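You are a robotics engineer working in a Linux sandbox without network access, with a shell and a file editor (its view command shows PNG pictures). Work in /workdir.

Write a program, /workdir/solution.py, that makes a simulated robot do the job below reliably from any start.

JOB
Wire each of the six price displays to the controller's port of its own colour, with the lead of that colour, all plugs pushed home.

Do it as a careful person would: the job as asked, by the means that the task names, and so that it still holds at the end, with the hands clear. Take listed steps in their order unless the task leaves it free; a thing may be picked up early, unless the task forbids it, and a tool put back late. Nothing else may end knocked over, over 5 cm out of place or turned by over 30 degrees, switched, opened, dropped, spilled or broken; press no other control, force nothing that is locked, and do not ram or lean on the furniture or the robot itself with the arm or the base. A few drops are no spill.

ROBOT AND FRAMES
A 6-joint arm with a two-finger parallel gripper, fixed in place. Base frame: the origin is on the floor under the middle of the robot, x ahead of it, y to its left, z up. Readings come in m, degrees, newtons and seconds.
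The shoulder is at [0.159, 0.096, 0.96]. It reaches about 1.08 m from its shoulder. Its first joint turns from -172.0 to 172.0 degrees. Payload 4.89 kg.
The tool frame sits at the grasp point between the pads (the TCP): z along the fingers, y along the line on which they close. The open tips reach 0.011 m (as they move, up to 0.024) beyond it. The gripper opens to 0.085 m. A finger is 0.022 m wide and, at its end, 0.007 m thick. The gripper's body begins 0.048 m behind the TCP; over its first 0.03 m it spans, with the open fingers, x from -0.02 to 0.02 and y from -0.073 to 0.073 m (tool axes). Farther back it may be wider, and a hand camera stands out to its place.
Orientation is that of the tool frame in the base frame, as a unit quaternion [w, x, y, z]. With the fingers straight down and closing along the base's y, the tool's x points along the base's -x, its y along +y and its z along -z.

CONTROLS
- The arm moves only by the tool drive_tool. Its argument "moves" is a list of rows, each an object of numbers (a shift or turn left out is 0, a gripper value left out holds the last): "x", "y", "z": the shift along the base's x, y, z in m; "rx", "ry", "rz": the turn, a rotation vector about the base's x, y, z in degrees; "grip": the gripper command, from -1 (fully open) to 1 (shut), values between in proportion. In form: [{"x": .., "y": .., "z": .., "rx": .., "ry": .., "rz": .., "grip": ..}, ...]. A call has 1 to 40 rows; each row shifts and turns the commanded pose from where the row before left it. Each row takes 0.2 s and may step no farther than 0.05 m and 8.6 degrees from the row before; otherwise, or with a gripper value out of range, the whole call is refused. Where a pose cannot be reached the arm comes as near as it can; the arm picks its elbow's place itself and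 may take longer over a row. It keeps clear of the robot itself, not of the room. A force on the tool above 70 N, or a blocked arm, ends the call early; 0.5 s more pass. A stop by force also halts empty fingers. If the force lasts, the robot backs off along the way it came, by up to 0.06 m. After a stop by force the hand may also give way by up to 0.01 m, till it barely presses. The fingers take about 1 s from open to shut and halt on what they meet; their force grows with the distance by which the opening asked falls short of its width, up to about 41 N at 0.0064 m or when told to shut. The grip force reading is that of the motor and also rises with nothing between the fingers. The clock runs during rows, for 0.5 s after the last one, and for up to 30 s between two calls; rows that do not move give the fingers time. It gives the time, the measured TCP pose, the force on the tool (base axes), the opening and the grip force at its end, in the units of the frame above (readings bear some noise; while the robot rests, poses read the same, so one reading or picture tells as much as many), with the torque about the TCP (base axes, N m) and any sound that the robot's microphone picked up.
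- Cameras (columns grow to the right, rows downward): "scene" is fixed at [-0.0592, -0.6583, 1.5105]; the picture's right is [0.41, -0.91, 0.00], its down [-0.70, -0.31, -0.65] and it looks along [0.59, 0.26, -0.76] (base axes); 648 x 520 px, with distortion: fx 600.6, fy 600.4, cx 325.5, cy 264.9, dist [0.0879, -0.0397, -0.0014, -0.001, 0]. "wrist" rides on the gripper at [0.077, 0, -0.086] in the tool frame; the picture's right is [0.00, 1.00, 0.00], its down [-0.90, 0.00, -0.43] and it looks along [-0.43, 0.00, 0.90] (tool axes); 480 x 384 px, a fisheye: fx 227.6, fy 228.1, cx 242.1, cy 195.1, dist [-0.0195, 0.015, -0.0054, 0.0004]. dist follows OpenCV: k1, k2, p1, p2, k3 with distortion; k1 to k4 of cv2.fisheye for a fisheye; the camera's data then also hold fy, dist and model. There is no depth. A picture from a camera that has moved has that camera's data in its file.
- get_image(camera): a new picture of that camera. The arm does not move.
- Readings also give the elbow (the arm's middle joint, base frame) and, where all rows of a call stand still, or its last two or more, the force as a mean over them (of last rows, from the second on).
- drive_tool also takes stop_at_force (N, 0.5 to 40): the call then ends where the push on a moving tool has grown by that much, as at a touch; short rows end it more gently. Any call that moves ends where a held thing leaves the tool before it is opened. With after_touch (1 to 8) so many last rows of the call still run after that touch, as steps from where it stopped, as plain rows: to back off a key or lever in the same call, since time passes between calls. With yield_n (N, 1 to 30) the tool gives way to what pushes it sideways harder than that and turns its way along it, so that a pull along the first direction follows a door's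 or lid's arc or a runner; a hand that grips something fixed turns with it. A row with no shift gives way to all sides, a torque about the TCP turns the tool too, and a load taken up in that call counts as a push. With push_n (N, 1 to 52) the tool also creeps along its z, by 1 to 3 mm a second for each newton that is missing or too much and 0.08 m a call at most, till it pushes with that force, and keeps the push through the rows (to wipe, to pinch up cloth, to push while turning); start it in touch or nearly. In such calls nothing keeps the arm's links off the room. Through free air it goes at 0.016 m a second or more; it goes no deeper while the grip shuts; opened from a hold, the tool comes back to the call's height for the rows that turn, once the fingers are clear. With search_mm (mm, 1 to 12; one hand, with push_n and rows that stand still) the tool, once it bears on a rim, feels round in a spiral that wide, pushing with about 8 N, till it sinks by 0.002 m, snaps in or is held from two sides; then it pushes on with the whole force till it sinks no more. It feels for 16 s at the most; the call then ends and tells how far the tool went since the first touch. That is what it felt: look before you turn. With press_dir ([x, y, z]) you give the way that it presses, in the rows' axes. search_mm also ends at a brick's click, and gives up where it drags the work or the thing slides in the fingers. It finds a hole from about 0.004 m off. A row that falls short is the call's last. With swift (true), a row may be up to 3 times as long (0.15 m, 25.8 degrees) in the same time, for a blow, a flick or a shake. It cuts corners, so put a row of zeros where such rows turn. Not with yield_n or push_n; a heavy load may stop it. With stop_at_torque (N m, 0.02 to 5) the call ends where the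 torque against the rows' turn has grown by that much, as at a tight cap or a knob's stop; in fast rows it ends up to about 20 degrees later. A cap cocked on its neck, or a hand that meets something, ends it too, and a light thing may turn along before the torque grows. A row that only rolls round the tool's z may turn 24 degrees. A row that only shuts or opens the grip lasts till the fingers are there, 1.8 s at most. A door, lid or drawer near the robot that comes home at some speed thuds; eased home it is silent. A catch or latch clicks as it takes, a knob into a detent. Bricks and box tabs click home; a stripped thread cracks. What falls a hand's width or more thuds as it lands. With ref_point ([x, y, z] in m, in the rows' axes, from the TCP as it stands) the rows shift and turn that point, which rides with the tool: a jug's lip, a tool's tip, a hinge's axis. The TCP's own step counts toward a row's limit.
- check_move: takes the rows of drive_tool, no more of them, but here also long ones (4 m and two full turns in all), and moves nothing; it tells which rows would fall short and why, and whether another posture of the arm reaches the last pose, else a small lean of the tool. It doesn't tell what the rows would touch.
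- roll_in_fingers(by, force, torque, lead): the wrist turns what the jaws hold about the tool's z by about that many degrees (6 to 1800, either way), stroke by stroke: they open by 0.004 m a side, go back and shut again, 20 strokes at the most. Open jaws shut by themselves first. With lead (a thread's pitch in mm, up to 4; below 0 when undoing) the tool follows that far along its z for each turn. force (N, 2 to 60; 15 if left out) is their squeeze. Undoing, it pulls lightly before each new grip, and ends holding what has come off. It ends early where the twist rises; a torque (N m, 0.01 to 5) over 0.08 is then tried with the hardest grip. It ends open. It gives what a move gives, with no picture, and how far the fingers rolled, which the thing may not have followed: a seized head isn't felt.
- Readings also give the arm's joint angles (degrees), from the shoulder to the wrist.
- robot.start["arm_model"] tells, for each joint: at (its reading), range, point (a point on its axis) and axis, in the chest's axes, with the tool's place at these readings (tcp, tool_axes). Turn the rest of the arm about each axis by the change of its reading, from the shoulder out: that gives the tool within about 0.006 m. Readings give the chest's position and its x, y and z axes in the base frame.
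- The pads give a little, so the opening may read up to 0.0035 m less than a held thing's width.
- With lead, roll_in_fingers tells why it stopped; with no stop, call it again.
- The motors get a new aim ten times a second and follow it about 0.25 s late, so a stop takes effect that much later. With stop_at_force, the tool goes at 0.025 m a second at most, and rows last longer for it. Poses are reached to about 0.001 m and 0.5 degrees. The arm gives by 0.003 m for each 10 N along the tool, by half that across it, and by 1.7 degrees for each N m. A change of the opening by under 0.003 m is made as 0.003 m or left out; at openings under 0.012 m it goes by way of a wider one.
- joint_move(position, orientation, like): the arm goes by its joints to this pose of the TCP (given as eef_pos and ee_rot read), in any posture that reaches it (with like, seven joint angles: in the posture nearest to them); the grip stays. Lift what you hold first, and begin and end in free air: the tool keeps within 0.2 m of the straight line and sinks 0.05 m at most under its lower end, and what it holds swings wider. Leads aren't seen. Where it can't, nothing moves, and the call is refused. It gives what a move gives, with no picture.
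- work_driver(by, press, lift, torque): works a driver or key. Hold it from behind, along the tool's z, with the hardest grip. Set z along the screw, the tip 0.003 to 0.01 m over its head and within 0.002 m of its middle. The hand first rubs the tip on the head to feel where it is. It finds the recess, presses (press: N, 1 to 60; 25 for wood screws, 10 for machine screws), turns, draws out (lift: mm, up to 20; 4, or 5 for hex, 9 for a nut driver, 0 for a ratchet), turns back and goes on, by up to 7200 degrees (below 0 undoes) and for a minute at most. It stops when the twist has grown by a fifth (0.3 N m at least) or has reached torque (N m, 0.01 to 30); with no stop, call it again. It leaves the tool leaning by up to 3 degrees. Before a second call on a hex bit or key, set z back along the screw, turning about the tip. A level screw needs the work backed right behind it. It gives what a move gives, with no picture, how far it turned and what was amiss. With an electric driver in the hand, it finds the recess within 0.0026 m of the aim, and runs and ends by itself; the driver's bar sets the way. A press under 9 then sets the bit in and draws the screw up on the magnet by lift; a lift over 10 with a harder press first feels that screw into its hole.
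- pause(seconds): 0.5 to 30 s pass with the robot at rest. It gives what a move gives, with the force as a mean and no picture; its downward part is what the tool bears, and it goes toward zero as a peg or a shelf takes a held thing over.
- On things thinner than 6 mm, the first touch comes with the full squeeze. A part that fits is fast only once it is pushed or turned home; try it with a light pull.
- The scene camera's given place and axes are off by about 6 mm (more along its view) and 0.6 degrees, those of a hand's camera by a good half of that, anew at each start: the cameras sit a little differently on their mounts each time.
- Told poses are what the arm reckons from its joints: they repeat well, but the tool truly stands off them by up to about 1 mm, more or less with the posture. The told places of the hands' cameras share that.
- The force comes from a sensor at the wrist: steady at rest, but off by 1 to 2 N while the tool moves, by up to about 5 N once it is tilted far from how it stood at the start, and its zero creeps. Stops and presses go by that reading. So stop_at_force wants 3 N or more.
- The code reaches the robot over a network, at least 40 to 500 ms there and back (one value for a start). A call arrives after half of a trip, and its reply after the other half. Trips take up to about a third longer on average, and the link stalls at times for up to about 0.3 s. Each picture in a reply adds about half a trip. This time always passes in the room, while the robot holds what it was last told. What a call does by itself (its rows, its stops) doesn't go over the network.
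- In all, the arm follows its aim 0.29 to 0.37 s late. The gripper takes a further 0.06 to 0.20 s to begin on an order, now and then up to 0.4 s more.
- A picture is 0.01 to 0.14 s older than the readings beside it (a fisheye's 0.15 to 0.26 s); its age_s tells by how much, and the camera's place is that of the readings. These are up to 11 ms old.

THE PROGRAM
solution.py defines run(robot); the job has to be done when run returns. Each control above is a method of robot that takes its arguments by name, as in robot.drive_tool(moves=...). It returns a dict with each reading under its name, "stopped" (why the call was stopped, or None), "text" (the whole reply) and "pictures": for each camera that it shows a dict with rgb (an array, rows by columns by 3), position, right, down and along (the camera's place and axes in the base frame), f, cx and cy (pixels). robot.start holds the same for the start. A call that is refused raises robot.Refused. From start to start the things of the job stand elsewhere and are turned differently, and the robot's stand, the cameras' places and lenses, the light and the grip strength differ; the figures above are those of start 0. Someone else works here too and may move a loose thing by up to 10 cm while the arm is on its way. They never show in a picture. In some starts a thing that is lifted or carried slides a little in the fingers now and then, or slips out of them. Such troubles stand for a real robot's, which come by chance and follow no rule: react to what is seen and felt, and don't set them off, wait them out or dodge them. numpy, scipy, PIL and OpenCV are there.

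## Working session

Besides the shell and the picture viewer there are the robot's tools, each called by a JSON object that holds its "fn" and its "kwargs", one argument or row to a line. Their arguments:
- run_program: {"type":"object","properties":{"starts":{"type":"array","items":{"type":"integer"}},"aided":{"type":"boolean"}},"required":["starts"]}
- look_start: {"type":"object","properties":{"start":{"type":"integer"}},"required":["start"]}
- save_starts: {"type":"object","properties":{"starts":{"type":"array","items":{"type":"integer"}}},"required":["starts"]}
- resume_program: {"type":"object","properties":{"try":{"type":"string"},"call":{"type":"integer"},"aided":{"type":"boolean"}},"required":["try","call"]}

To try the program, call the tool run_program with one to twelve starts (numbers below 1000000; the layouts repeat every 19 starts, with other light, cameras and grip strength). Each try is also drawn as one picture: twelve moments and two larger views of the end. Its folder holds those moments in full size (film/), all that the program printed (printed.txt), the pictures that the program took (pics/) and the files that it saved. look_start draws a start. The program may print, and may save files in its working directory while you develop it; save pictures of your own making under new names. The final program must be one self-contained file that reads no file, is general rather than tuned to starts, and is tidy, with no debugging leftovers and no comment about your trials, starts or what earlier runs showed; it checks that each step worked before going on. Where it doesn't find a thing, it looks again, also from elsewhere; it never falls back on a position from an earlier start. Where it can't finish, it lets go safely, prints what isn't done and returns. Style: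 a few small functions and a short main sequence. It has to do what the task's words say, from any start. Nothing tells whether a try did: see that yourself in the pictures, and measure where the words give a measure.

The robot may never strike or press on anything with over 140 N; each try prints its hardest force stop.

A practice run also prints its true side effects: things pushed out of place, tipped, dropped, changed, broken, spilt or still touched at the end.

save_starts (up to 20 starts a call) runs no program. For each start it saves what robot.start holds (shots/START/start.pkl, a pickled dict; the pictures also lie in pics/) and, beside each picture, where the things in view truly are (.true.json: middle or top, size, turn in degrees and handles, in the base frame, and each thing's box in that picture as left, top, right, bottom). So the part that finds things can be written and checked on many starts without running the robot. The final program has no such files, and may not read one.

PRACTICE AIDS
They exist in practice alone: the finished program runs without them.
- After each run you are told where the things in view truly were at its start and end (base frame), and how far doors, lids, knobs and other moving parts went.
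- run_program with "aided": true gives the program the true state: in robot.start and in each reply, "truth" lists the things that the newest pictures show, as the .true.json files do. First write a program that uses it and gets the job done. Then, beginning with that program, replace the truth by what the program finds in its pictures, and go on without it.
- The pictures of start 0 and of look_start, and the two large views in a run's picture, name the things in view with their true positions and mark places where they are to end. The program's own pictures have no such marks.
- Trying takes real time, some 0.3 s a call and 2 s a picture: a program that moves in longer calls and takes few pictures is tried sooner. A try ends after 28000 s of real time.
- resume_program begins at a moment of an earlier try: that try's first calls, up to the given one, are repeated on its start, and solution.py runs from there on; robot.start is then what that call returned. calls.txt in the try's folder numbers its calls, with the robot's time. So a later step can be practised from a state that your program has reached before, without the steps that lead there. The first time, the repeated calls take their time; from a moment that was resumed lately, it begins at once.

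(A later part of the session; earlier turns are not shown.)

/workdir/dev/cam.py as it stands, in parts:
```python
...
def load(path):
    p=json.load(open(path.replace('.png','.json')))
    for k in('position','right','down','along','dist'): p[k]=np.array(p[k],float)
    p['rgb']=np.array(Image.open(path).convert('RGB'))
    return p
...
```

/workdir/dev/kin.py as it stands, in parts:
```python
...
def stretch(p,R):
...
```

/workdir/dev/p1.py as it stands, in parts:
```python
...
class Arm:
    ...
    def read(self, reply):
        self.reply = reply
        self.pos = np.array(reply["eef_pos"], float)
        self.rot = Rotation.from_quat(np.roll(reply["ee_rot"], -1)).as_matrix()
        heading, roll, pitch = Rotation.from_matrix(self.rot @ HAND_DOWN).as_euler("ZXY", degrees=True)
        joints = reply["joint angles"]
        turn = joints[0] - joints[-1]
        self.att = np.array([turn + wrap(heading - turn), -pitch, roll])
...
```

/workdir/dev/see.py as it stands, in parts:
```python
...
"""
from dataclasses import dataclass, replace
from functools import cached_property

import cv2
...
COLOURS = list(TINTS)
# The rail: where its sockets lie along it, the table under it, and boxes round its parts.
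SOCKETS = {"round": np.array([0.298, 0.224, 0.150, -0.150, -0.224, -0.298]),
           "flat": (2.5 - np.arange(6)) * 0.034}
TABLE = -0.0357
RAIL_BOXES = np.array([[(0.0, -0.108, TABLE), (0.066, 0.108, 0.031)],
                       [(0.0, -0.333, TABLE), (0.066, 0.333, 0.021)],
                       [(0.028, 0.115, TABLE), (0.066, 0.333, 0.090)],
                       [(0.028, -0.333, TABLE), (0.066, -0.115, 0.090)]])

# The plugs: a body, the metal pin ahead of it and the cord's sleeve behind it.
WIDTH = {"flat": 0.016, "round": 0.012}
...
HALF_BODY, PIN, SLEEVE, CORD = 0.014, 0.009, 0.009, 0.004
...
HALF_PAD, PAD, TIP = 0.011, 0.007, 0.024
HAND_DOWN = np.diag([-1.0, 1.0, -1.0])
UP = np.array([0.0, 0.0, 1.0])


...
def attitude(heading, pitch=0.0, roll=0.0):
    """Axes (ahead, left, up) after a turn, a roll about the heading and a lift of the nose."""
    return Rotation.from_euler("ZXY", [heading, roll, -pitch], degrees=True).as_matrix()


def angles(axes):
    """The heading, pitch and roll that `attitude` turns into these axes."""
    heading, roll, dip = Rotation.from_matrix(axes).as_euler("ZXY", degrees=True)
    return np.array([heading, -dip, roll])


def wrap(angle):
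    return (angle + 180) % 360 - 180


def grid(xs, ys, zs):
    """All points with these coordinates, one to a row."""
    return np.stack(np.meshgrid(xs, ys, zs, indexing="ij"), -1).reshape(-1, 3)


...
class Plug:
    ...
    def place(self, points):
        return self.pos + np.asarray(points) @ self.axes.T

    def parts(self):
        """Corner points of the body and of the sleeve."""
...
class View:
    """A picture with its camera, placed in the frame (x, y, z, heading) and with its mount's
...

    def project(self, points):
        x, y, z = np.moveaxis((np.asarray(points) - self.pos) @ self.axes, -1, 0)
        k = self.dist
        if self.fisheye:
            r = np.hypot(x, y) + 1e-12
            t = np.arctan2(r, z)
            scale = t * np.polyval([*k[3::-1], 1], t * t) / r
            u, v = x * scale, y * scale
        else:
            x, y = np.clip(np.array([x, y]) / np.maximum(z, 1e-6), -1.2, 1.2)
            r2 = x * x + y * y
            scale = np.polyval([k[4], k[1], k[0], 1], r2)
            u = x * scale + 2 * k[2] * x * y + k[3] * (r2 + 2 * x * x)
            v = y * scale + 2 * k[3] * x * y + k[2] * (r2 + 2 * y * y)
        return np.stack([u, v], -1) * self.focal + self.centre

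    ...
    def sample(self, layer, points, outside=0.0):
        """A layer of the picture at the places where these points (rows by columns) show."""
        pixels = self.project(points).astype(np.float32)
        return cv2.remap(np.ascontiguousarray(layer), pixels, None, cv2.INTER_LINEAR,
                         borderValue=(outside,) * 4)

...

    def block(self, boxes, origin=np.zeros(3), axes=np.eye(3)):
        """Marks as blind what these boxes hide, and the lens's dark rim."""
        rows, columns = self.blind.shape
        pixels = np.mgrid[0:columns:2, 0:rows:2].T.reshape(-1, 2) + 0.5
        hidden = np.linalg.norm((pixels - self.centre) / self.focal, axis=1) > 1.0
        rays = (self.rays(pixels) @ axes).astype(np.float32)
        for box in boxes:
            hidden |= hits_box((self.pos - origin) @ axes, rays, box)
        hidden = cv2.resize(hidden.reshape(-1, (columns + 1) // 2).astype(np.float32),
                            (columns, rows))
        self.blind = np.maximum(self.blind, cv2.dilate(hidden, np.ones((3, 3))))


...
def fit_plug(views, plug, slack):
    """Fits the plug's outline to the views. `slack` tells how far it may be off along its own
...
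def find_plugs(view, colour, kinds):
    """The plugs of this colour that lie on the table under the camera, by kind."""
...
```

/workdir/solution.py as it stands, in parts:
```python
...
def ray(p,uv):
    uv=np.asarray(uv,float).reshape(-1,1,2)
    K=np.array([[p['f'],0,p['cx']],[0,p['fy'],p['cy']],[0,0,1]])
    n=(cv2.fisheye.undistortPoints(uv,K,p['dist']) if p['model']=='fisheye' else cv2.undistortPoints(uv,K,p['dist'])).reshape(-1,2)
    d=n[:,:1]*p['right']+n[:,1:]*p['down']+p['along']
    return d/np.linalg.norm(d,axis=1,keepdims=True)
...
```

View /workdir/v/a.png

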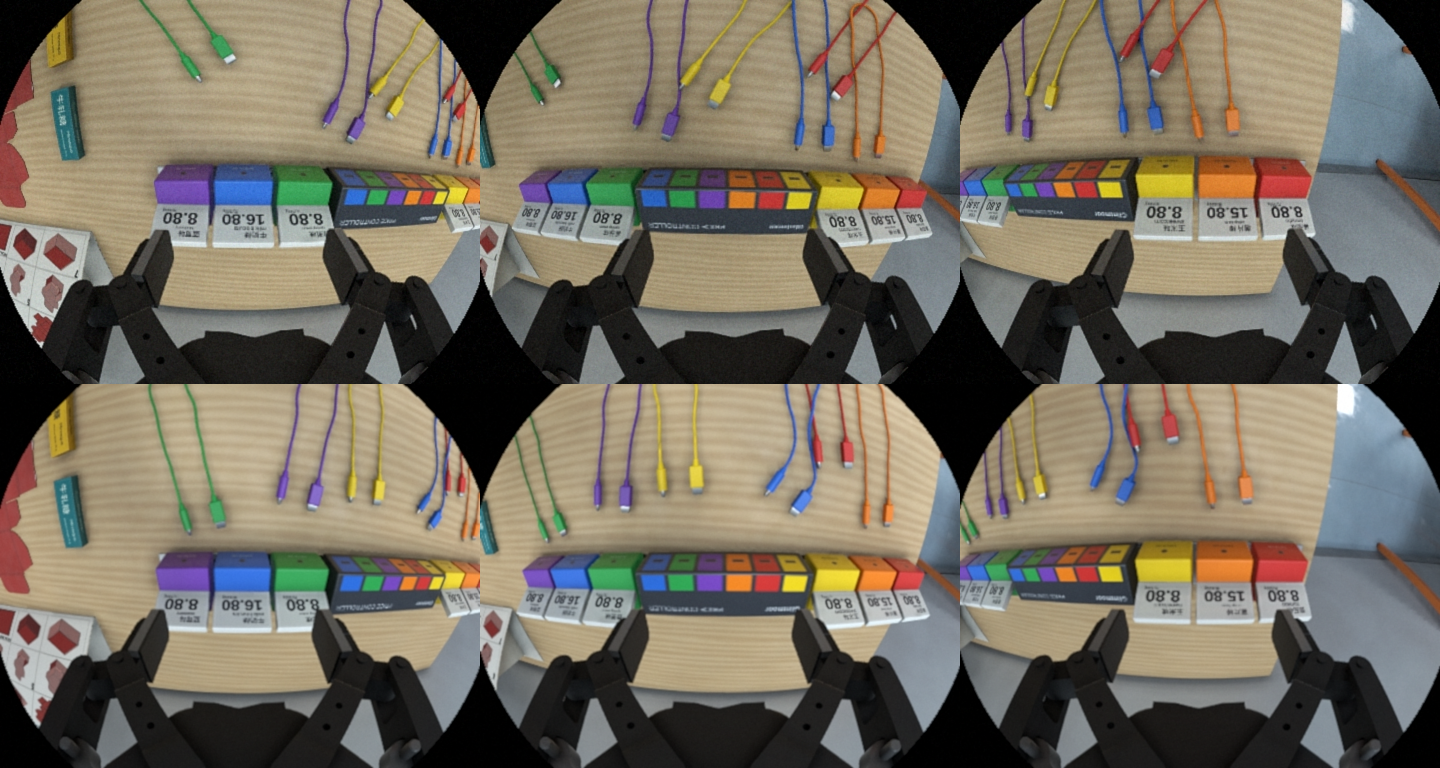

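View /workdir/v/b.png

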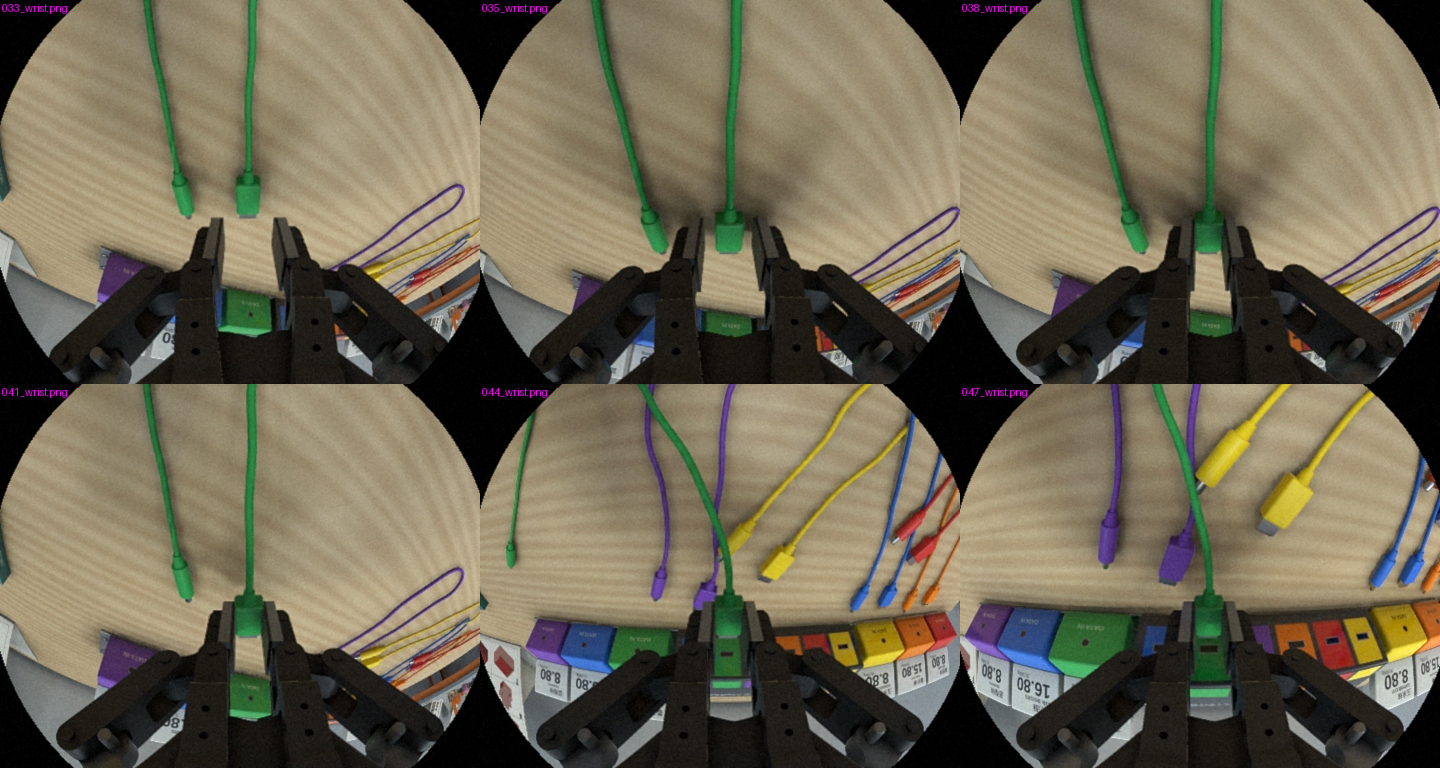

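```bash
cd /workdir; cp dev/see.py dev/main.py; python3 - <<'E'
s=open('dev/main.py').read()
s=s.replace('''from dataclasses import dataclass, replace
from functools import cached_property
''','''from collections import Counter
from copy import copy
from dataclasses import dataclass, replace
from functools import cached_property
from itertools import combinations, permutations, product
''')
s=s.replace('''SOCKETS = {"round": np.array([0.298, 0.224, 0.150, -0.150, -0.224, -0.298]),
           "flat": (2.5 - np.arange(6)) * 0.034}
''','''SOCKETS = ([("round", y) for y in (0.298, 0.224, 0.150, -0.150, -0.224, -0.298)]
           + [("flat", y) for y in (0.085, 0.051, 0.017, -0.017, -0.051, -0.085)])
''')
s=s.replace('''UP = np.array([0.0, 0.0, 1.0])
''','''AHEAD, LEFT, UP = np.eye(3)

# The arm: the wrist's offset to the side, its two links, and how far the arm may stretch.
ARM_SIDE, ARM_LINK, ARM_TOOL, ARM_REACH = 0.1333, 0.1, 0.242, 0.805

SAFE = 0.07  # a height of the TCP at which the fingers clear the sockets and all cords


class Trouble(Exception):
    """A step didn't work."""
''')
s=s.replace('''    def project(self, points):
''','''    def within(self, origin, axes):
        """The same view, for points that are given in another frame."""
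        view = copy(self)
        view.pos, view.axes = (self.pos - origin) @ axes, axes.T @ self.axes
        return view

    def project(self, points):
''')
s=s.replace('''    def block(self, boxes, origin=np.zeros(3), axes=np.eye(3)):''','''    def block(self, boxes, origin=np.zeros(3), axes=np.eye(3)):''')
s+='''

# ---------------------------------------------------------------- the hand

class Hand:
    """The robot's hand in the rail's frame. At the attitude (0, 0, 0) its fingers point down,
    with the camera behind them."""

    def __init__(self, robot):
        self.robot, self.reply = robot, robot.start
        self.frame, self.mount = np.zeros(4), np.zeros(6)
        self.base = np.add(robot.start["chest position"], robot.start["arm_model"]["point"][0])

    @property
    def pos(self):
        return (self.reply["eef_pos"] - self.frame[:3]) @ attitude(self.frame[3])

    @property
    def axes(self):
        tool = Rotation.from_quat(np.roll(self.reply["ee_rot"], -1)).as_matrix()
        return attitude(self.frame[3]).T @ tool @ HAND_DOWN

    @property
    def att(self):
        """The attitude, with the heading counted as far round as the wrist is wound."""
        heading, pitch, roll = angles(self.axes)
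        wound = self.reply["joint angles"][0] - self.reply["joint angles"][-1] - self.frame[3]
        return np.array([wound + wrap(heading - wound), pitch, roll])

    @property
    def opening(self):
        return self.reply["opening"]

    def reaches(self, pos, att):
        """Whether the arm is long enough for this pose, and the wrist can wind that far."""
        turn = attitude(self.frame[3])
        up = turn @ attitude(*att)[:, 2]
        wrist = self.frame[:3] + turn @ pos + ARM_TOOL * up - self.base
        swing = np.degrees(np.arctan2(wrist[1], wrist[0])
                           - np.arcsin(min(1.0, ARM_SIDE / np.hypot(*wrist[:2]))))
        out, side, _ = attitude(swing).T
        link = np.cross(side, up)
        joint = wrist - ARM_LINK * link / np.linalg.norm(link)
        return (np.hypot(joint @ out, joint[2]) < ARM_REACH
                and abs(swing - att[0] - self.frame[3]) < 168)

    def drive(self, rows, **options):
        self.reply = self.robot.drive_tool(moves=rows, **options)

    def move(self, pos, att=None, step=0.04, **options):
        """Goes straight to the pose, and tells whether it got there."""
        turn, start, axes = attitude(self.frame[3]), self.att, self.axes
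        way, change = turn @ (pos - self.pos), np.zeros(3) if att is None else att - start
        count = int(max(min(np.linalg.norm(way) / step, 38), np.linalg.norm(change) / 7.5)) + 1
        rows, gone = [], np.zeros(3)
        for share in np.linspace(0, 1, count + 1)[1:]:
            shift = np.round(share * way - gone, 4)
            spin = Rotation.from_matrix(attitude(*(start + share * change)) @ axes.T)
            spin = np.round(turn @ spin.as_rotvec(degrees=True), 1)
            axes = Rotation.from_rotvec(spin @ turn, degrees=True).as_matrix() @ axes
            gone += shift
            rows.append(dict(zip(("x", "y", "z", "rx", "ry", "rz"), np.r_[shift, spin].tolist())))
        rows.append({})
        for first in range(0, len(rows), 40):
            self.drive(rows[first:first + 40], **options)
            if self.reply["stopped"]:
                break
        return np.linalg.norm(pos - self.pos) < 0.003

    def travel(self, pos, att):
        """Goes to a pose over the things on the table, rising first if it has to."""
        if self.pos[2] < SAFE - 0.025:
            self.move(np.r_[self.pos[:2], SAFE])
        self.move(pos, att)

    def grip(self, opening):
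        self.drive([{"grip": float(np.clip(1 - 2 * opening / 0.085, -1, 1))}])

    def photo(self):
        return self.robot.get_image(camera="wrist")["pictures"]["wrist"]

    def look(self):
        """A view from the hand, with what the rail and the fingers hide marked as blind."""
        view = View(self.photo(), self.frame, self.mount)
        half = self.opening / 2
        view.block(RAIL_BOXES)
        view.block(np.array([[(-0.011, half, -TIP), (0.011, half + 0.008, 0.02)],
                             [(-0.011, -half - 0.008, -TIP), (0.011, -half, 0.02)],
                             [(-0.02, -0.075, 0.02), (0.02, 0.075, 0.08)]]), self.pos, self.axes)
        return view

    def look_from(self, pos, att=(0, 0, 0)):
        """A view from this pose, or from as near to it as the arm reaches."""
        pos = np.array(pos, float)
        home = (self.base - self.frame[:3]) @ attitude(self.frame[3])
        for _ in range(30):
            if not self.reaches(pos, att):
                pos[:2] += 0.01 * (home - pos)[:2] / np.linalg.norm((home - pos)[:2])
        self.travel(pos, att)
        return self.look()


# ---------------------------------------------------------------- measuring the rail

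def colour_patches():
    """For each socket, points on the coloured patches over it and round it."""
    spread = {"round": (0.020, 0.020, -0.005), "flat": (0.006, 0.030, 0.010)}
    return np.array([[(x, y + side * spread[kind][0], z) for side in (-1, 1)
                      for x, z in ((0.014, spread[kind][1]), (0.0, spread[kind][2]))]
                     for kind, y in SOCKETS])


def rail_guesses(view):
    """Frames (x, y, z, heading) in which two thick patches of colour would be two displays."""
    spots = []
    for layer in np.moveaxis(view.colours > 0.5, -1, 0):
        thick = cv2.morphologyEx(layer.astype(np.uint8), cv2.MORPH_OPEN, np.ones((5, 5)))
        _, _, stats, centres = cv2.connectedComponentsWithStats(thick)
        spots += list(centres[1:][np.argsort(-stats[1:, cv2.CC_STAT_AREA])[:4]])
    rays = [ray / -ray[2] for ray in view.rays(spots) if ray[2] < -0.2] if spots else []
    displays = [y for kind, y in SOCKETS if kind == "round"]
    guesses = []
    for (left, right), (high, low) in product(permutations(rays, 2), combinations(displays, 2)):
        span = np.linalg.norm(left - right) + 1e-9
        along = (left - right) / span
        ahead = np.array([along[1], -along[0], 0])
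        origin = view.pos + left * (high - low) / span - high * along - 0.01 * ahead - 0.015 * UP
        if origin @ ahead > 0 and np.hypot(*origin[:2]) < 1.2 and 0.4 < origin[2] < 1.2:
            guesses.append([*origin, np.degrees(np.arctan2(ahead[1], ahead[0]))])
    return np.array(guesses)


def spot_rail(picture):
    """The rail's frame, roughly, from the twelve patches of colour; None if they don't show."""
    view, patches = View(picture), colour_patches()
    layers = [cv2.GaussianBlur(view.colours[..., k], (0, 0), 1.5) for k in range(6)]

    def score(frames):
        turns = Rotation.from_euler("z", frames[:, 3:], degrees=True).as_matrix()
        points = frames[:, None, :3] + patches.reshape(-1, 3) @ turns.transpose(0, 2, 1)
        pixels = view.project(points).astype(np.float32)
        shown = np.stack([cv2.remap(layer, pixels, None, cv2.INTER_LINEAR) for layer in layers])
        return shown.reshape(6, len(frames), 2, 6, -1).mean(-1).max(-1).sum((0, 2))

    frames = rail_guesses(view)
    if len(frames) == 0:
        return None
    rng = np.random.default_rng(0)
    for spread in (1, 1, 1, 0.5, 0.5, 0.25, 0.25):
        frames = frames[np.argsort(-score(frames))[:30]]
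        steps = rng.normal(size=(1500, 5)) * spread
        trials = frames[rng.integers(len(frames), size=len(steps))] + steps[:, :4] * [0.005, 0.005, 0.003, 1.5]
        trials[:, :3] += 0.02 * steps[:, 4:] * (trials[:, :3] - view.pos)
        frames = np.r_[frames, trials]
    scores = score(frames)
    spot_rail.score = scores.max()
    return frames[scores.argmax()] if scores.max() > 7 else None


def find_hole(view, kind, y, reach):
    """The pixel that shows the middle of a socket's hole, sought within `reach`; or None."""
    way = y * LEFT - view.pos
    column, row = view.project(y * LEFT) - view.centre
    in_sight = -180 < row < 25 and np.hypot(column, row) < 215 or abs(column) < 55 > abs(row + 20) / 2.5
    if not in_sight or not 0.4 * np.linalg.norm(way) < way[0] or np.linalg.norm(way) > 0.28:
        return None
    step, half = 0.00025, np.array((36, 22) if kind == "flat" else (24, 24))
    across, up = step * np.mgrid[-half[0]:half[0] + 1, -half[1]:half[1] + 1]
    rim = (abs(across) > 0.0068) | (abs(up) > 0.003) if kind == "flat" else np.hypot(across, up) > 0.0032
    ys, zs = (step * np.arange(-size, size + 1) for size in half + int(reach / step))
    face = grid([0], y + ys, zs).reshape(len(ys), len(zs), 3)
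    match = cv2.matchTemplate(view.sample(view.picture["rgb"].max(-1).astype(np.float32), face),
                              cv2.GaussianBlur(rim.astype(np.float32), (0, 0), 3),
                              cv2.TM_CCOEFF_NORMED)
    best = np.array(np.unravel_index(match.argmax(), match.shape))
    return view.project(face[tuple(best + half)]) if match.max() > 0.7 else None


def fit_rail(pictures, frame):
    """The rail's frame and the error of the camera's mount, from the holes in the pictures."""
    state = np.r_[frame, np.zeros(6)]
    for reach in (0.012, 0.005, 0.002):
        holes = [(picture, y, find_hole(View(picture, state[:4], state[4:]), kind, y, reach))
                 for picture in pictures for kind, y in SOCKETS]
        holes = [hole for hole in holes if hole[2] is not None]
        if len(holes) < 25:
            raise Trouble("the sockets don't show")

        def errors(x):
            views = {id(picture): View(picture, x[:4], x[4:]) for picture in pictures}
            return np.concatenate([views[id(picture)].project(y * LEFT) - pixel
                                   for picture, y, pixel in holes] + [x[4:7] * 100, x[7:]])

        fit = least_squares(errors, state, loss="soft_l1", f_scale=0.4, x_scale="jac")
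        state = fit.x
    fit_rail.info = len(holes), np.median(abs(fit.fun))
    if np.median(abs(fit.fun)) > 0.6:
        raise Trouble("the sockets don't fit the rail")
    return state[:4], state[4:]


def read_seats(views):
    """Each plug as it is to sit, by colour and kind, from the colours round the sockets."""
    patches = colour_patches()
    votes = sum(np.stack([view.sample(view.colours[..., k], patches).sum(1) for k in range(6)], 1)
                for view in views)
    seats = {}
    for group in (slice(0, 6), slice(6, 12)):
        _, colours = linear_sum_assignment(votes[group], maximize=True)
        for (kind, y), k in zip(SOCKETS[group], colours):
            seats[COLOURS[k], kind] = Plug(COLOURS[k], kind, np.array([-HALF_BODY, y, 0]), np.zeros(3))
    return seats
'''
open('dev/main.py','w').write(s)
E
cat > dev/t2.py <<'E'
import sys,time,pickle; sys.path.insert(0,'dev')
from main import *
np.set_printoptions(precision=3,suppress=True,linewidth=200)
R=np.load('dev/rails.npy')
for i in range(19):
    s=pickle.load(open(f'shots/{i}/start.pkl','rb')); t=time.time()
    f=spot_rail(s['pictures']['scene'])
    print(i,None if f is None else f-[R[i,0],R[i,1],.776,np.degrees(R[i,2])],round(spot_rail.score,1),round(time.time()-t,1))
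for i in(0,2,3,9,11,15):
    L=pickle.load(open(f'runs/007_start{i}/log.pkl','rb')); x=np.load(f'dev/cal{i}.npy'); P=[l[2] for l in L]
    frame=np.r_[x[:3],np.degrees(x[3])]; mount=np.r_[x[4:7],np.degrees(x[7:])]
    t=time.time(); f=spot_rail(P[0]); F,M=fit_rail(P[:10],f)
    print(i,f-frame,round(spot_rail.score,1),(F-frame)*[1e3,1e3,1e3,1],(M-mount)*[1e3,1e3,1e3,1,1,1],fit_rail.info,round(time.time()-t,1),''.join(c[0] for c,k in read_seats([View(p,F,M) for p in P[:10]])))
E
python3 dev/t2.py
```

```text
0 [-0.007  0.     0.009 -0.338] 10.9 0.2
1 [0.006 0.005 0.002 0.383] 11.6 0.2
2 [ 0.008  0.001 -0.029  0.022] 10.8 0.2
3 [ 0.013  0.013 -0.009  0.63 ] 10.5 0.2
4 [-0.004 -0.033 -0.01   0.281] 12.0 0.2
5 [-0.009  0.002  0.012  0.08 ] 10.5 0.2
6 [ 0.009  0.004 -0.012 -0.322] 11.2 0.2
7 [ 0.018  0.001 -0.016 -0.06 ] 10.0 0.2
8 [-0.009 -0.037 -0.029 -1.775] 12.0 0.2
9 [-0.002 -0.005 -0.02  -0.007] 11.3 0.2
10 [0.006 0.014 0.019 0.937] 11.3 0.2
11 [ 0.001  0.002 -0.001 -0.281] 11.4 0.2
12 [ 0.006 -0.    -0.005 -0.23 ] 9.8 0.2
13 [0.005 0.008 0.009 0.47 ] 12.0 0.2
14 [ 0.001  0.002 -0.002 -0.009] 12.0 0.2
15 [-0.005 -0.009 -0.01  -0.084] 12.0 0.2
16 [-0.005 -0.017 -0.016 -0.258] 12.0 0.2
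17 [0.018 0.016 0.016 0.288] 11.8 0.2
18 [-0.003 -0.02  -0.014  0.103] 12.0 0.2
0 [ 0.    -0.004 -0.001  0.72 ] 12.0 [ 0.022 -0.022  0.087  0.001] [ 0.001  0.109 -0.03   0.01   0.003 -0.002] (56, np.float64(0.02399899188026211)) 1.3 roygbpyropgb
2 [ 0.004 -0.006  0.006  0.297] 12.0 [-0.02  -0.022 -0.093  0.009] [-0.015 -0.066  0.095 -0.     0.002 -0.005] (57, np.float64(0.0896219339679476)) 1.3 roygbpyropgb
3 [-0.002  0.007 -0.004  0.16 ] 11.6 [ 0.041 -0.018  0.057 -0.008] [-0.048  0.073 -0.012  0.002  0.01  -0.001] (54, np.float64(0.08244197864721059)) 1.3 roygbpyropgb
9 [-0.003 -0.006 -0.008  0.505] 12.0 [-0.07  -0.012  0.056 -0.012] [-0.064  0.134 -0.015  0.027  0.003  0.017] (54, np.float64(0.1915063105671635)) 1.3 roygbpyropgb
11 [-0.    -0.004 -0.005  0.263] 12.0 [-0.006 -0.023  0.036  0.001] [-0.024  0.122 -0.002  0.024  0.003  0.003] (54, np.float64(0.05577405895553511)) 1.2 roygbpyropgb
15 [ 0.003 -0.004  0.002  0.357] 11.9 [-0.027  0.017 -0.006  0.008] [-0.037 -0.004 -0.044  0.003  0.004  0.002] (55, np.float64(0.15423983940378605)) 1.3 roygbpyropgb
```

```bash
cd /workdir; python3 - <<'E'
s=open('dev/main.py').read()
a=s.index('    rng = np.random.default_rng(0)\n    for spread in'); b=s.index('def find_hole')
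s=s[:a]+'''    rng = np.random.default_rng(0)
    for spread in (1, 1, 1, 1, 0.5, 0.5, 0.5):
        best = frames[np.argsort(-score(frames))[:50]]
        steps = rng.normal(size=(1500, 5)) * spread * [0.005, 0.005, 0.003, 1.5, 0.02]
        trials = best[rng.integers(len(best), size=len(steps))] + steps[:, :4]
        trials[:, :3] += steps[:, 4:] * (trials[:, :3] - view.pos)
        frames = np.r_[best, trials]
    return best.mean(0) if score(best.mean(0, keepdims=True))[0] > 7 else None


'''+s[b:]
s=s.replace("    fit_rail.info = len(holes), np.median(abs(fit.fun))\n","")
s+='''

def search_rail(hand):
    """The rail's rough frame, from the scene camera or else from the hand's, swung round."""
    frame = spot_rail(hand.robot.start["pictures"]["scene"])
    for bearing in (-45, -75, -15, 15, 45, 75):
        if frame is None:
            hand.frame = np.zeros(4)
            hand.move(hand.base + attitude(bearing) @ (0.5, 0, 0.2), (bearing, 10, 0))
            frame = spot_rail(hand.photo())
    if frame is None:
        raise Trouble("the rail isn't in sight")
    return frame


def measure_rail(hand):
    """Sets the hand's frame to the rail's, corrects the camera's mount and gives the seats."""
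    hand.frame = search_rail(hand)
    hand.move(np.array([-0.1, 0, max(hand.pos[2], 0.22)]), (0, 10, 0))
    for height in (0.17, 0.13, 0.21, 0.15):
        hand.move(np.array([-0.09, 0, height]), (0, 10, 0))
        frame = spot_rail(hand.photo())
        if frame is not None:
            hand.frame = frame
            break
    else:
        raise Trouble("the rail doesn't show from above")
    pictures = []
    for *pos, att in RAIL_VIEWS:
        hand.move(np.array(pos), att)
        pictures.append(hand.photo())
    hand.frame, hand.mount = fit_rail(pictures, hand.frame)
    return read_seats([View(picture, hand.frame, hand.mount) for picture in pictures])


# ---------------------------------------------------------------- choosing a grip

def hand_shell():
    """Points on the outside of the nearly shut hand and of its camera, in its own frame."""
    heights = np.arange(-TIP, 0.12, 0.008)
    long = np.interp(heights, (0.0, 0.022, 0.06, 0.078), (0.011, 0.014, 0.02, 0.042))
    wide = np.interp(heights, (0.005, 0.022, 0.06), (0.02, 0.045, 0.068))
    edge = np.linspace(-1, 1, 7)
    return np.concatenate([grid(x * edge[::3], y * edge, [z]) for x, y, z in zip(long, wide, heights)]
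                          + [grid((-0.097, -0.077, -0.055), (-0.02, 0, 0.02), (0.068, 0.09, 0.11))])


SHELL = hand_shell()


def hand_fits(hand, pos, att, wired):
    """Whether the hand reaches this pose and keeps clear of the rail and the wired plugs."""
    boxes = np.array([*RAIL_BOXES] + [(seat.pos - (0.028, 0.008, 0.006), seat.pos + (0.014, 0.008, 0.1))
                                      for seat in wired])
    points = (pos + SHELL @ attitude(*att).T)[:, None]
    inside = (points > boxes[:, 0] - 0.002) & (points < boxes[:, 1] + 0.002)
    return not inside.all(-1).any() and hand.reaches(pos, att)


def tcp_at(corner, att, gap):
    """The TCP that puts the pads' front edge over `corner` and their tips `gap` over the table."""
    axes = attitude(*att)
    height = TABLE + gap + 2 * HALF_PAD * max(axes[2, 0], 0)
    return np.r_[corner[:2], height] - axes @ (HALF_PAD, 0, -TIP)


def crowding(view, plug):
    """How much of other things (in square millimetres) lies on the plug, and how much beside it
    where the pads would go."""
    other = (view.colours.sum(-1) - view.layers(plug.colour)[0]) * (1 - view.blind)
    half = 1000 * WIDTH[plug.kind] / 2
    top = grid(np.arange(-15, 13), np.arange(1.5 - half, half - 1), [5]) / 1000
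    beside = view.colours.sum(-1) * (1 - view.blind)
    for part in plug.parts():
        hull = cv2.convexHull(np.rint(view.project(part)).astype(np.int32))
        cv2.fillConvexPoly(beside, hull, 0)
        cv2.polylines(beside, [hull], True, 0, 3)
    lanes = np.arange(half + 1, half + 11.5)
    sides = grid(np.arange(-14, 12), np.r_[lanes, -lanes], [-2]) / 1000
    return (view.sample(other, plug.place(top)[None]).sum(),
            view.sample(beside, plug.place(sides)[None]).sum())


def plan_grip(hand, plug, wired, hover):
    """The TCP's place and the attitude for taking the plug by its sides; None if there is none."""
    heading = wrap(plug.att[0])
    for pitch, turns in product((6, 10, 15, 20, 25) if hover else (12, 18, 25, 6), (0, -360, 360)):
        att = np.array([heading + turns, pitch, 0])
        pos = tcp_at(plug.place((HALF_BODY - 0.004, 0, 0)), att, 0.0044 if hover else 0.0007)
        if hand_fits(hand, pos, att, wired) and hand.reaches(pos + 0.06 * UP, att):
            return pos, att
    return None


# ---------------------------------------------------------------- wiring

def survey(hand, names):
    """Looks over the table; gives each of the named plugs that shows, with its best view."""
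    stops = [(-0.09, y, 0.17) for y in (0.25, 0.08, -0.09, -0.26)]
    found = {}
    for stop in stops[::1 if hand.pos[1] > 0 else -1]:
        view = hand.look_from(stop)
        for colour in {colour for colour, _ in names}:
            for plug in find_plugs(view, colour, [kind for kind in WIDTH if (colour, kind) in names]).values():
                doubt = plug.misfit + 0.5 * np.linalg.norm((plug.pos - view.pos)[:2])
                if abs(plug.pos[1]) < 0.42 and doubt < found.get((colour, plug.kind), [9])[0]:
                    found[colour, plug.kind] = doubt, plug, view
    return {name: rest for name, (_, *rest) in found.items()}


def look_closely(hand, plug, kinds):
    """The plug, sought again from close above its last place, and that view."""
    view = hand.look_from((min(plug.pos[0] + 0.06, -0.005), plug.pos[1], SAFE))
    plug = find_plugs(view, plug.colour, kinds).get(plug.kind)
    if plug is None:
        raise Trouble("it isn't where it was")
    return plug, view


def pick_up(hand, plug, view, wired):
    """Takes the plug by its sides, and gives its pose in the hand's frame."""
    on_top, beside = crowding(view, plug)
    hover = beside > 8
    grip = plan_grip(hand, plug, wired, hover)
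    if grip is None or on_top > 15:
        raise Trouble("it can't be gripped where it lies")
    hand.travel(grip[0] + 0.06 * UP, grip[1])
    plug = fit_plug([view, hand.look()], plug, (0.003, 0.003, 0.002, 6, 5, 0))
    grip = plan_grip(hand, plug, wired, hover)
    if grip is None or plug.misfit > 0.25:
        raise Trouble("it has moved")
    hand.move(grip[0] + 0.025 * UP, grip[1])
    hand.move(*grip, step=0.005, stop_at_force=4)
    hand.grip(0)
    if abs(hand.opening - WIDTH[plug.kind]) > 0.0015:
        raise Trouble("the fingers don't hold it by its sides")
    return replace(plug, pos=(plug.pos - hand.pos) @ hand.axes * [1, 0, 1],
                   att=np.array([0, plug.att[1] - hand.att[1], 0]))


def pose_for(hand, held, pos, roll):
    """The hand's pose that sets the held plug level at `pos`, facing the rail."""
    att = np.array([0, -held.att[1], roll])
    return pos - attitude(*att) @ held.pos, att


def plug_in(hand, held, seat):
    """Carries the held plug to its socket and pushes it home."""
    rolls = (0, 10, 20, 30, 40, -10, -20, -30) if seat.kind == "round" else (0,)
    roll = next((roll for roll in rolls
                 if hand.reaches(*pose_for(hand, held, seat.pos + 0.03 * UP, roll))), 0)
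    hand.move(np.r_[hand.pos[:2], 0.05], stop_at_force=6)
    for _ in range(3):
        if not hand.move(*pose_for(hand, held, seat.pos + (-0.095, 0, 0.03), roll), stop_at_force=6):
            raise Trouble("its cord is caught")
        if abs(hand.opening - WIDTH[seat.kind]) > 0.0015:
            raise Trouble("it slipped out of the fingers")
        held = fit_plug([hand.look().within(hand.pos, hand.axes)], held, (0.004, 0.0005, 0.002, 0, 5, 0))
        if held.misfit > 0.3:
            raise Trouble("it doesn't sit well in the fingers")
        hand.move(*pose_for(hand, held, seat.pos + (-0.018, 0, 0.02), roll))
        hand.move(*pose_for(hand, held, seat.pos + (-PIN - 0.004, 0, 0), roll))
        hand.drive([{}] * 3, push_n=22, search_mm=5, press_dir=attitude(hand.frame[3])[:, 0].tolist())
        if "snap" in str(hand.reply.get("heard")):
            return
        hand.move(hand.pos - 0.02 * AHEAD)
    raise Trouble("it doesn't go in")


def let_go(hand):
    """Opens the fingers a little and lifts them clear."""
    hand.grip(max(hand.opening + 0.007, 0.014))
    hand.move(np.r_[hand.pos[:2], max(hand.pos[2], SAFE)] - 0.01 * AHEAD)


def put_down(hand):
    """Sets down whatever the fingers hold, and lets go."""
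    att = hand.att * [1, 1, 0]
    if hand.reply["finger_force"] > 10 and hand.pos[2] > 0:
        pos = tcp_at(np.r_[min(hand.pos[0], -0.08), hand.pos[1]], att, 0.005)
        hand.move(np.r_[pos[:2], hand.pos[2]], att, stop_at_force=6)
        hand.move(np.r_[hand.pos[:2], pos[2]], step=0.005, stop_at_force=4)
    let_go(hand)


def connect(hand, plug, seats, todo):
    """One try at wiring the plug; tells whether it went home."""
    name = plug.colour, plug.kind
    try:
        hand.grip(WIDTH[plug.kind] + 0.007)
        plug, view = look_closely(hand, plug, [kind for colour, kind in todo if colour == plug.colour])
        held = pick_up(hand, plug, view, [seats[other] for other in seats if other not in todo])
        plug_in(hand, held, seats[name])
    except Trouble as trouble:
        print(*name, "plug:", trouble)
        put_down(hand)
        return False
    let_go(hand)
    return True


def choose(found, todo, failures):
    """The plug to wire next: one that lies free, and of a lead its flat plug first."""
    def cost(name):
        plug, view = found[name]
        on_top, beside = crowding(view, plug)
        waits = plug.kind == "round" and (plug.colour, "flat") in todo
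        begun = plug.kind == "round" and not waits
        return (failures[name] + 1.5 * waits - 0.3 * begun + (on_top > 15) + 0.4 * (beside > 8)
                - plug.pos[0])
    return found[min(found, key=cost)][0]


def wire_all(hand, seats, todo):
    failures = Counter()
    while todo and sum(failures.values()) < 8:
        found = survey(hand, todo)
        if not found:
            failures[None] += 3
            continue
        plug = choose(found, todo, failures)
        if connect(hand, plug, seats, todo):
            todo.remove((plug.colour, plug.kind))
        else:
            failures[plug.colour, plug.kind] += 1


def run(robot):
    hand = Hand(robot)
    todo = list(product(COLOURS, WIDTH))
    try:
        seats = measure_rail(hand)
        wire_all(hand, seats, todo)
        for y in (0.224, 0, -0.224):
            hand.look_from((-0.005, y, SAFE))
        hand.move(np.array([-0.15, 0, 0.2]))
    except Trouble as trouble:
        print("Stopped:", trouble)
    if todo:
        print("Not plugged in:", ", ".join(f"{colour} {kind} plug" for colour, kind in todo))
'''
s=s.replace('''# The plugs: a body''','''# Poses (x, y, z, attitude) from which the hand's camera measures the rail.
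RAIL_VIEWS = [(-0.04, 0.0, 0.07, (0, 20, 0)), (-0.06, 0.0, 0.055, (0, 35, 0)),
              (-0.05, 0.03, 0.08, (45, 10, 0)), (-0.05, 0.2, 0.08, (0, 20, 0)),
              (-0.04, 0.02, 0.08, (0, 10, 25)), (-0.04, -0.02, 0.08, (0, 10, -25)),
              (-0.05, -0.2, 0.08, (0, 20, 0)), (-0.05, -0.03, 0.08, (-45, 10, 0)),
              (-0.06, 0.0, 0.1, (0, -15, 0))]

# The plugs: a body''')
open('dev/main.py','w').write(s)
E
sed -i 's/,round(spot_rail.score,1)//; s/,fit_rail.info//' dev/t2.py; python3 dev/t2.py | tail -12
cat > dev/tail.py <<'E'


# ---- development logging
import pickle as _pk, traceback as _tb
_L = []; _S = {"hand": None, "calls": 0, "pic": 0, "mute": 0}
def _fmt(v):
    if isinstance(v, Plug): return f"<{v.colour[0]}{v.kind[0]} {np.round(v.pos*1000,1).tolist()} {np.round(v.att,1).tolist()} m{v.misfit:.2f}>"
    if isinstance(v, np.ndarray): return str(np.round(v*(1000 if v.size and abs(v).max()<.9 else 1),1).tolist())
    if isinstance(v, (list, tuple)): return "("+" ".join(_fmt(x) for x in v)+")"
    if isinstance(v, dict): return "{"+" ".join(_fmt(x) for x in v.values())+"}"
    if isinstance(v, (float, np.floating)): return f"{v:.3g}"
    if isinstance(v, View): return f"V{v.picture.get('n')}"
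    if isinstance(v, Hand): return ""
    return str(v)
def _note(*a):
    with open("log.txt", "a") as f: print(f"{_S['calls']}|{_S['hand'].reply['t']:.0f}", *[_fmt(x) for x in a], file=f)
def _wrapf(name, args=False, mute=False):
    if name not in globals(): return
    f = globals()[name]
    def g(*a, **k):
        _S["mute"] += mute
        try: r = f(*a, **k)
        except Trouble as e:
            _S["mute"] -= mute; _note(name, "TROUBLE", e); raise
        _S["mute"] -= mute
        if not _S["mute"]: _note(name, *([x for x in a if isinstance(x, (Plug, View))] if args else []), "->", r)
        return r
    globals()[name] = g
class _Robot:
    def __init__(s, r): s.r = r; s.start = r.start; s.Refused = r.Refused
    def drive_tool(s, **k):
        _S["calls"] += 1; r = s.r.drive_tool(**k); h = _S["hand"]; h.reply = r
        grip = k["moves"][0].get("grip")
        if r["stopped"] or r.get("heard") or "push_n" in k or grip == 1:
            _note("   drive", "push" if "push_n" in k else "", h.pos, np.round(h.att,1).tolist(), "F", np.round(np.array(r["force"]) @ attitude(h.frame[3]),1).tolist(), "open", r["opening"]*1000, r.get("heard") or "", r["stopped"] or "")
        return r
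    def get_image(s, **k):
        _S["calls"] += 1; r = s.r.get_image(**k); h = _S["hand"]
        p = r["pictures"][k["camera"]]; p["n"] = _S["calls"]
        _L.append(({a: b for a, b in p.items() if a != "rgb"}, {a: h.reply[a] for a in ("eef_pos", "ee_rot", "opening", "joint angles")}, cv2.imencode(".png", p["rgb"])[1]))
        return r
_init = Hand.__init__
def _i(s, r): _init(s, r); _S["hand"] = s
Hand.__init__ = _i
for _n in ("survey", "find_plugs", "choose", "plan_drag"): _wrapf(_n, mute=True)
for _n in ("fit_rail", "plan_grip", "pick_up", "connect", "fit_plug", "trace_cord", "seat_error"): _wrapf(_n)
for _n in ("crowding", "drag_clear"): _wrapf(_n, True)
_run = run
def run(robot):
    try: _run(_Robot(robot))
    except Exception: print(_tb.format_exc()[-900:])
    h = _S["hand"]; _note("end"); _pk.dump((h.frame, h.mount, h.base, _L), open("log.pkl", "wb"))
E
cat dev/main.py dev/tail.py > solution.py; python3 -c "import solution"
```

```text
13 [0.003 0.006 0.006 0.4  ] 0.2
14 [-0.002 -0.002 -0.007 -0.049] 0.2
15 [-0.006 -0.009 -0.01  -0.3  ] 0.2
16 [-0.005 -0.016 -0.015 -0.377] 0.2
17 [0.017 0.016 0.015 0.238] 0.2
18 [-0.002 -0.017 -0.012 -0.205] 0.2
0 [ 0.001 -0.004 -0.001  0.59 ] [ 0.001 -0.006  0.087  0.005] [-0.041  0.158 -0.065  0.027  0.009 -0.006] 1.4 roygbpyropgb
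2 [ 0.004 -0.006  0.007  0.179] [-0.042 -0.026  0.027 -0.001] [ 0.024 -0.047  0.037 -0.012 -0.01   0.003] 1.4 roygbpyropgb
3 [-0.002  0.007 -0.004  0.204] [ 0.001  0.03  -0.001 -0.011] [ 0.037 -0.01  -0.063 -0.002 -0.004 -0.003] 1.4 roygbpyropgb
9 [-0.003 -0.006 -0.008  0.533] [-0.047  0.005  0.043 -0.007] [-0.035  0.125 -0.034  0.031 -0.     0.009] 1.4 roygbpyropgb
11 [ 0.    -0.004 -0.006  0.17 ] [-0.012 -0.03   0.053  0.006] [-0.009  0.075  0.007  0.008 -0.002  0.001] 1.3 roygbpyropgb
15 [ 0.003 -0.004  0.002  0.36 ] [-0.005 -0.017 -0.032  0.001] [ 0.029 -0.052  0.012 -0.01  -0.012 -0.007] 1.3 roygbpyropgb
```

{"fn": "run_program", "kwargs": {
  "starts": [0,2]
}}

```text
start 0: the program ran to its end; ended at 812 s after 326 calls; force stops 0; side effects: none; picture: runs/008_start0/film.png
truly, at the start (base frame, m): red lead middle [0.707, -0.385, 0.744]; red flat plug middle [0.663, -0.496, 0.746], turned 148.0 degrees; red round plug middle [0.624, -0.474, 0.746], turned 148.0 degrees; orange lead middle [0.705, -0.457, 0.743]; orange flat plug middle [0.746, -0.57, 0.745], turned -172.0 degrees; orange round plug middle [0.703, -0.579, 0.746], turned -169.0 degrees; yellow lead middle [0.551, -0.41, 0.743]; yellow flat plug middle [0.504, -0.52, 0.745], turned 153.0 degrees; yellow round plug middle [0.469, -0.499, 0.746], turned 145.0 degrees; green lead middle [0.182, -0.381, 0.742]; green flat plug middle [0.264, -0.47, 0.745], turned -148.0 degrees; green round plug middle [0.227, -0.493, 0.746], turned -148.0 degrees; blue lead middle [0.618, -0.45, 0.743]; blue flat plug middle [0.651, -0.567, 0.745], turned -173.0 degrees; blue round plug middle [0.609, -0.57, 0.746], turned 179.0 degrees; purple lead middle [0.44, -0.437, 0.742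]
truly, at the end (base frame, m): red lead middle [0.618, -0.472, 0.751]; red flat plug middle [0.566, -0.543, 0.755], turned 178.0 degrees; red round plug middle [0.589, -0.591, 0.746], turned 180.0 degrees; orange lead middle [0.627, -0.519, 0.757]; orange flat plug middle [0.532, -0.606, 0.775], turned 180.0 degrees; orange round plug middle [0.738, -0.606, 0.776], turned -178.0 degrees; yellow lead middle [0.568, -0.438, 0.743]; yellow flat plug middle [0.49, -0.535, 0.745], turned 127.0 degrees; yellow round plug middle [0.469, -0.499, 0.746], turned 145.0 degrees; green lead middle [0.393, -0.493, 0.76]; green flat plug middle [0.463, -0.606, 0.776], turned -178.0 degrees; green round plug middle [0.365, -0.606, 0.777], turned 180.0 degrees; blue lead middle [0.532, -0.529, 0.752]; blue flat plug middle [0.431, -0.606, 0.776], turned 179.0 degrees; blue round plug middle [0.573, -0.602, 0.746], turned -138.0 degrees; purple lead middle [0.376, -0.442, 0.744]
red flat plug: it doesn't go in
blue round plug: it can't be gripped where it lies
yellow flat plug: it can't be gripped where it lies
blue round plug: it can't be gripped where it lies
purple flat plug: it can't be gripped where it lies
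red flat plug: it doesn't go in
yellow flat plug: it can't be gripped where it lies
purple round plug: it doesn't sit well in the fingers
Not plugged in: red flat plug, red round plug, yellow flat plug, yellow round plug, blue round plug, purple flat plug, purple round plug

start 2: the program ran to its end; ended at 766 s after 355 calls; force stops 0; side effects: none; picture: runs/008_start2/film.png
truly, at the start (base frame, m): red lead middle [0.242, 0.758, 0.742]; red flat plug middle [0.36, 0.731, 0.745], turned -113.0 degrees; red round plug middle [0.343, 0.69, 0.746], turned -113.0 degrees; orange lead middle [0.369, 0.825, 0.742]; orange flat plug middle [0.476, 0.768, 0.745], turned -128.0 degrees; orange round plug middle [0.449, 0.734, 0.746], turned -128.0 degrees; yellow lead middle [0.298, 0.469, 0.742]; yellow flat plug middle [0.408, 0.519, 0.745], turned -76.0 degrees; yellow round plug middle [0.419, 0.476, 0.746], turned -76.0 degrees; green lead middle [0.33, 0.286, 0.743]; green flat plug middle [0.449, 0.277, 0.745], turned -105.0 degrees; green round plug middle [0.441, 0.233, 0.746], turned -106.0 degrees; blue lead middle [0.333, 0.596, 0.742]; blue flat plug middle [0.454, 0.609, 0.745], turned -95.0 degrees; blue round plug middle [0.45, 0.565, 0.746], turned -95.0 degrees; purple lead middle [0.327, 0.35, 0.743]
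truly, at the end (base frame, m): red lead middle [0.416, 0.744, 0.762]; red flat plug middle [0.506, 0.616, 0.776], turned -90.0 degrees; red round plug middle [0.507, 0.863, 0.776], turned 85.0 degrees; orange lead middle [0.402, 0.679, 0.757]; orange flat plug middle [0.506, 0.581, 0.776], turned -87.0 degrees; orange round plug middle [0.507, 0.789, 0.776], turned 90.0 degrees; yellow lead middle [0.391, 0.617, 0.752]; yellow flat plug middle [0.428, 0.509, 0.745], turned -132.0 degrees; yellow round plug middle [0.507, 0.715, 0.776], turned -90.0 degrees; green lead middle [0.411, 0.514, 0.759]; green round plug middle [0.506, 0.415, 0.777], turned -90.0 degrees; blue lead middle [0.42, 0.558, 0.753]; blue flat plug middle [0.506, 0.48, 0.777], turned -91.0 degrees; blue round plug middle [0.498, 0.532, 0.746], turned -71.0 degrees; purple lead middle [0.366, 0.499, 0.747]; purple flat plug middle [0.449, 0.415, 0.746], turned 48.0 degrees
blue round plug: it can't be gripped where it lies
purple flat plug: it isn't where it was
yellow flat plug: it can't be gripped where it lies
blue round plug: it can't be gripped where it lies
purple flat plug: it isn't where it was
yellow flat plug: it can't be gripped where it lies
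purple round plug: the fingers don't hold it by its sides
blue round plug: it can't be gripped where it lies
Not plugged in: yellow flat plug, blue round plug, purple flat plug, purple round plug
```

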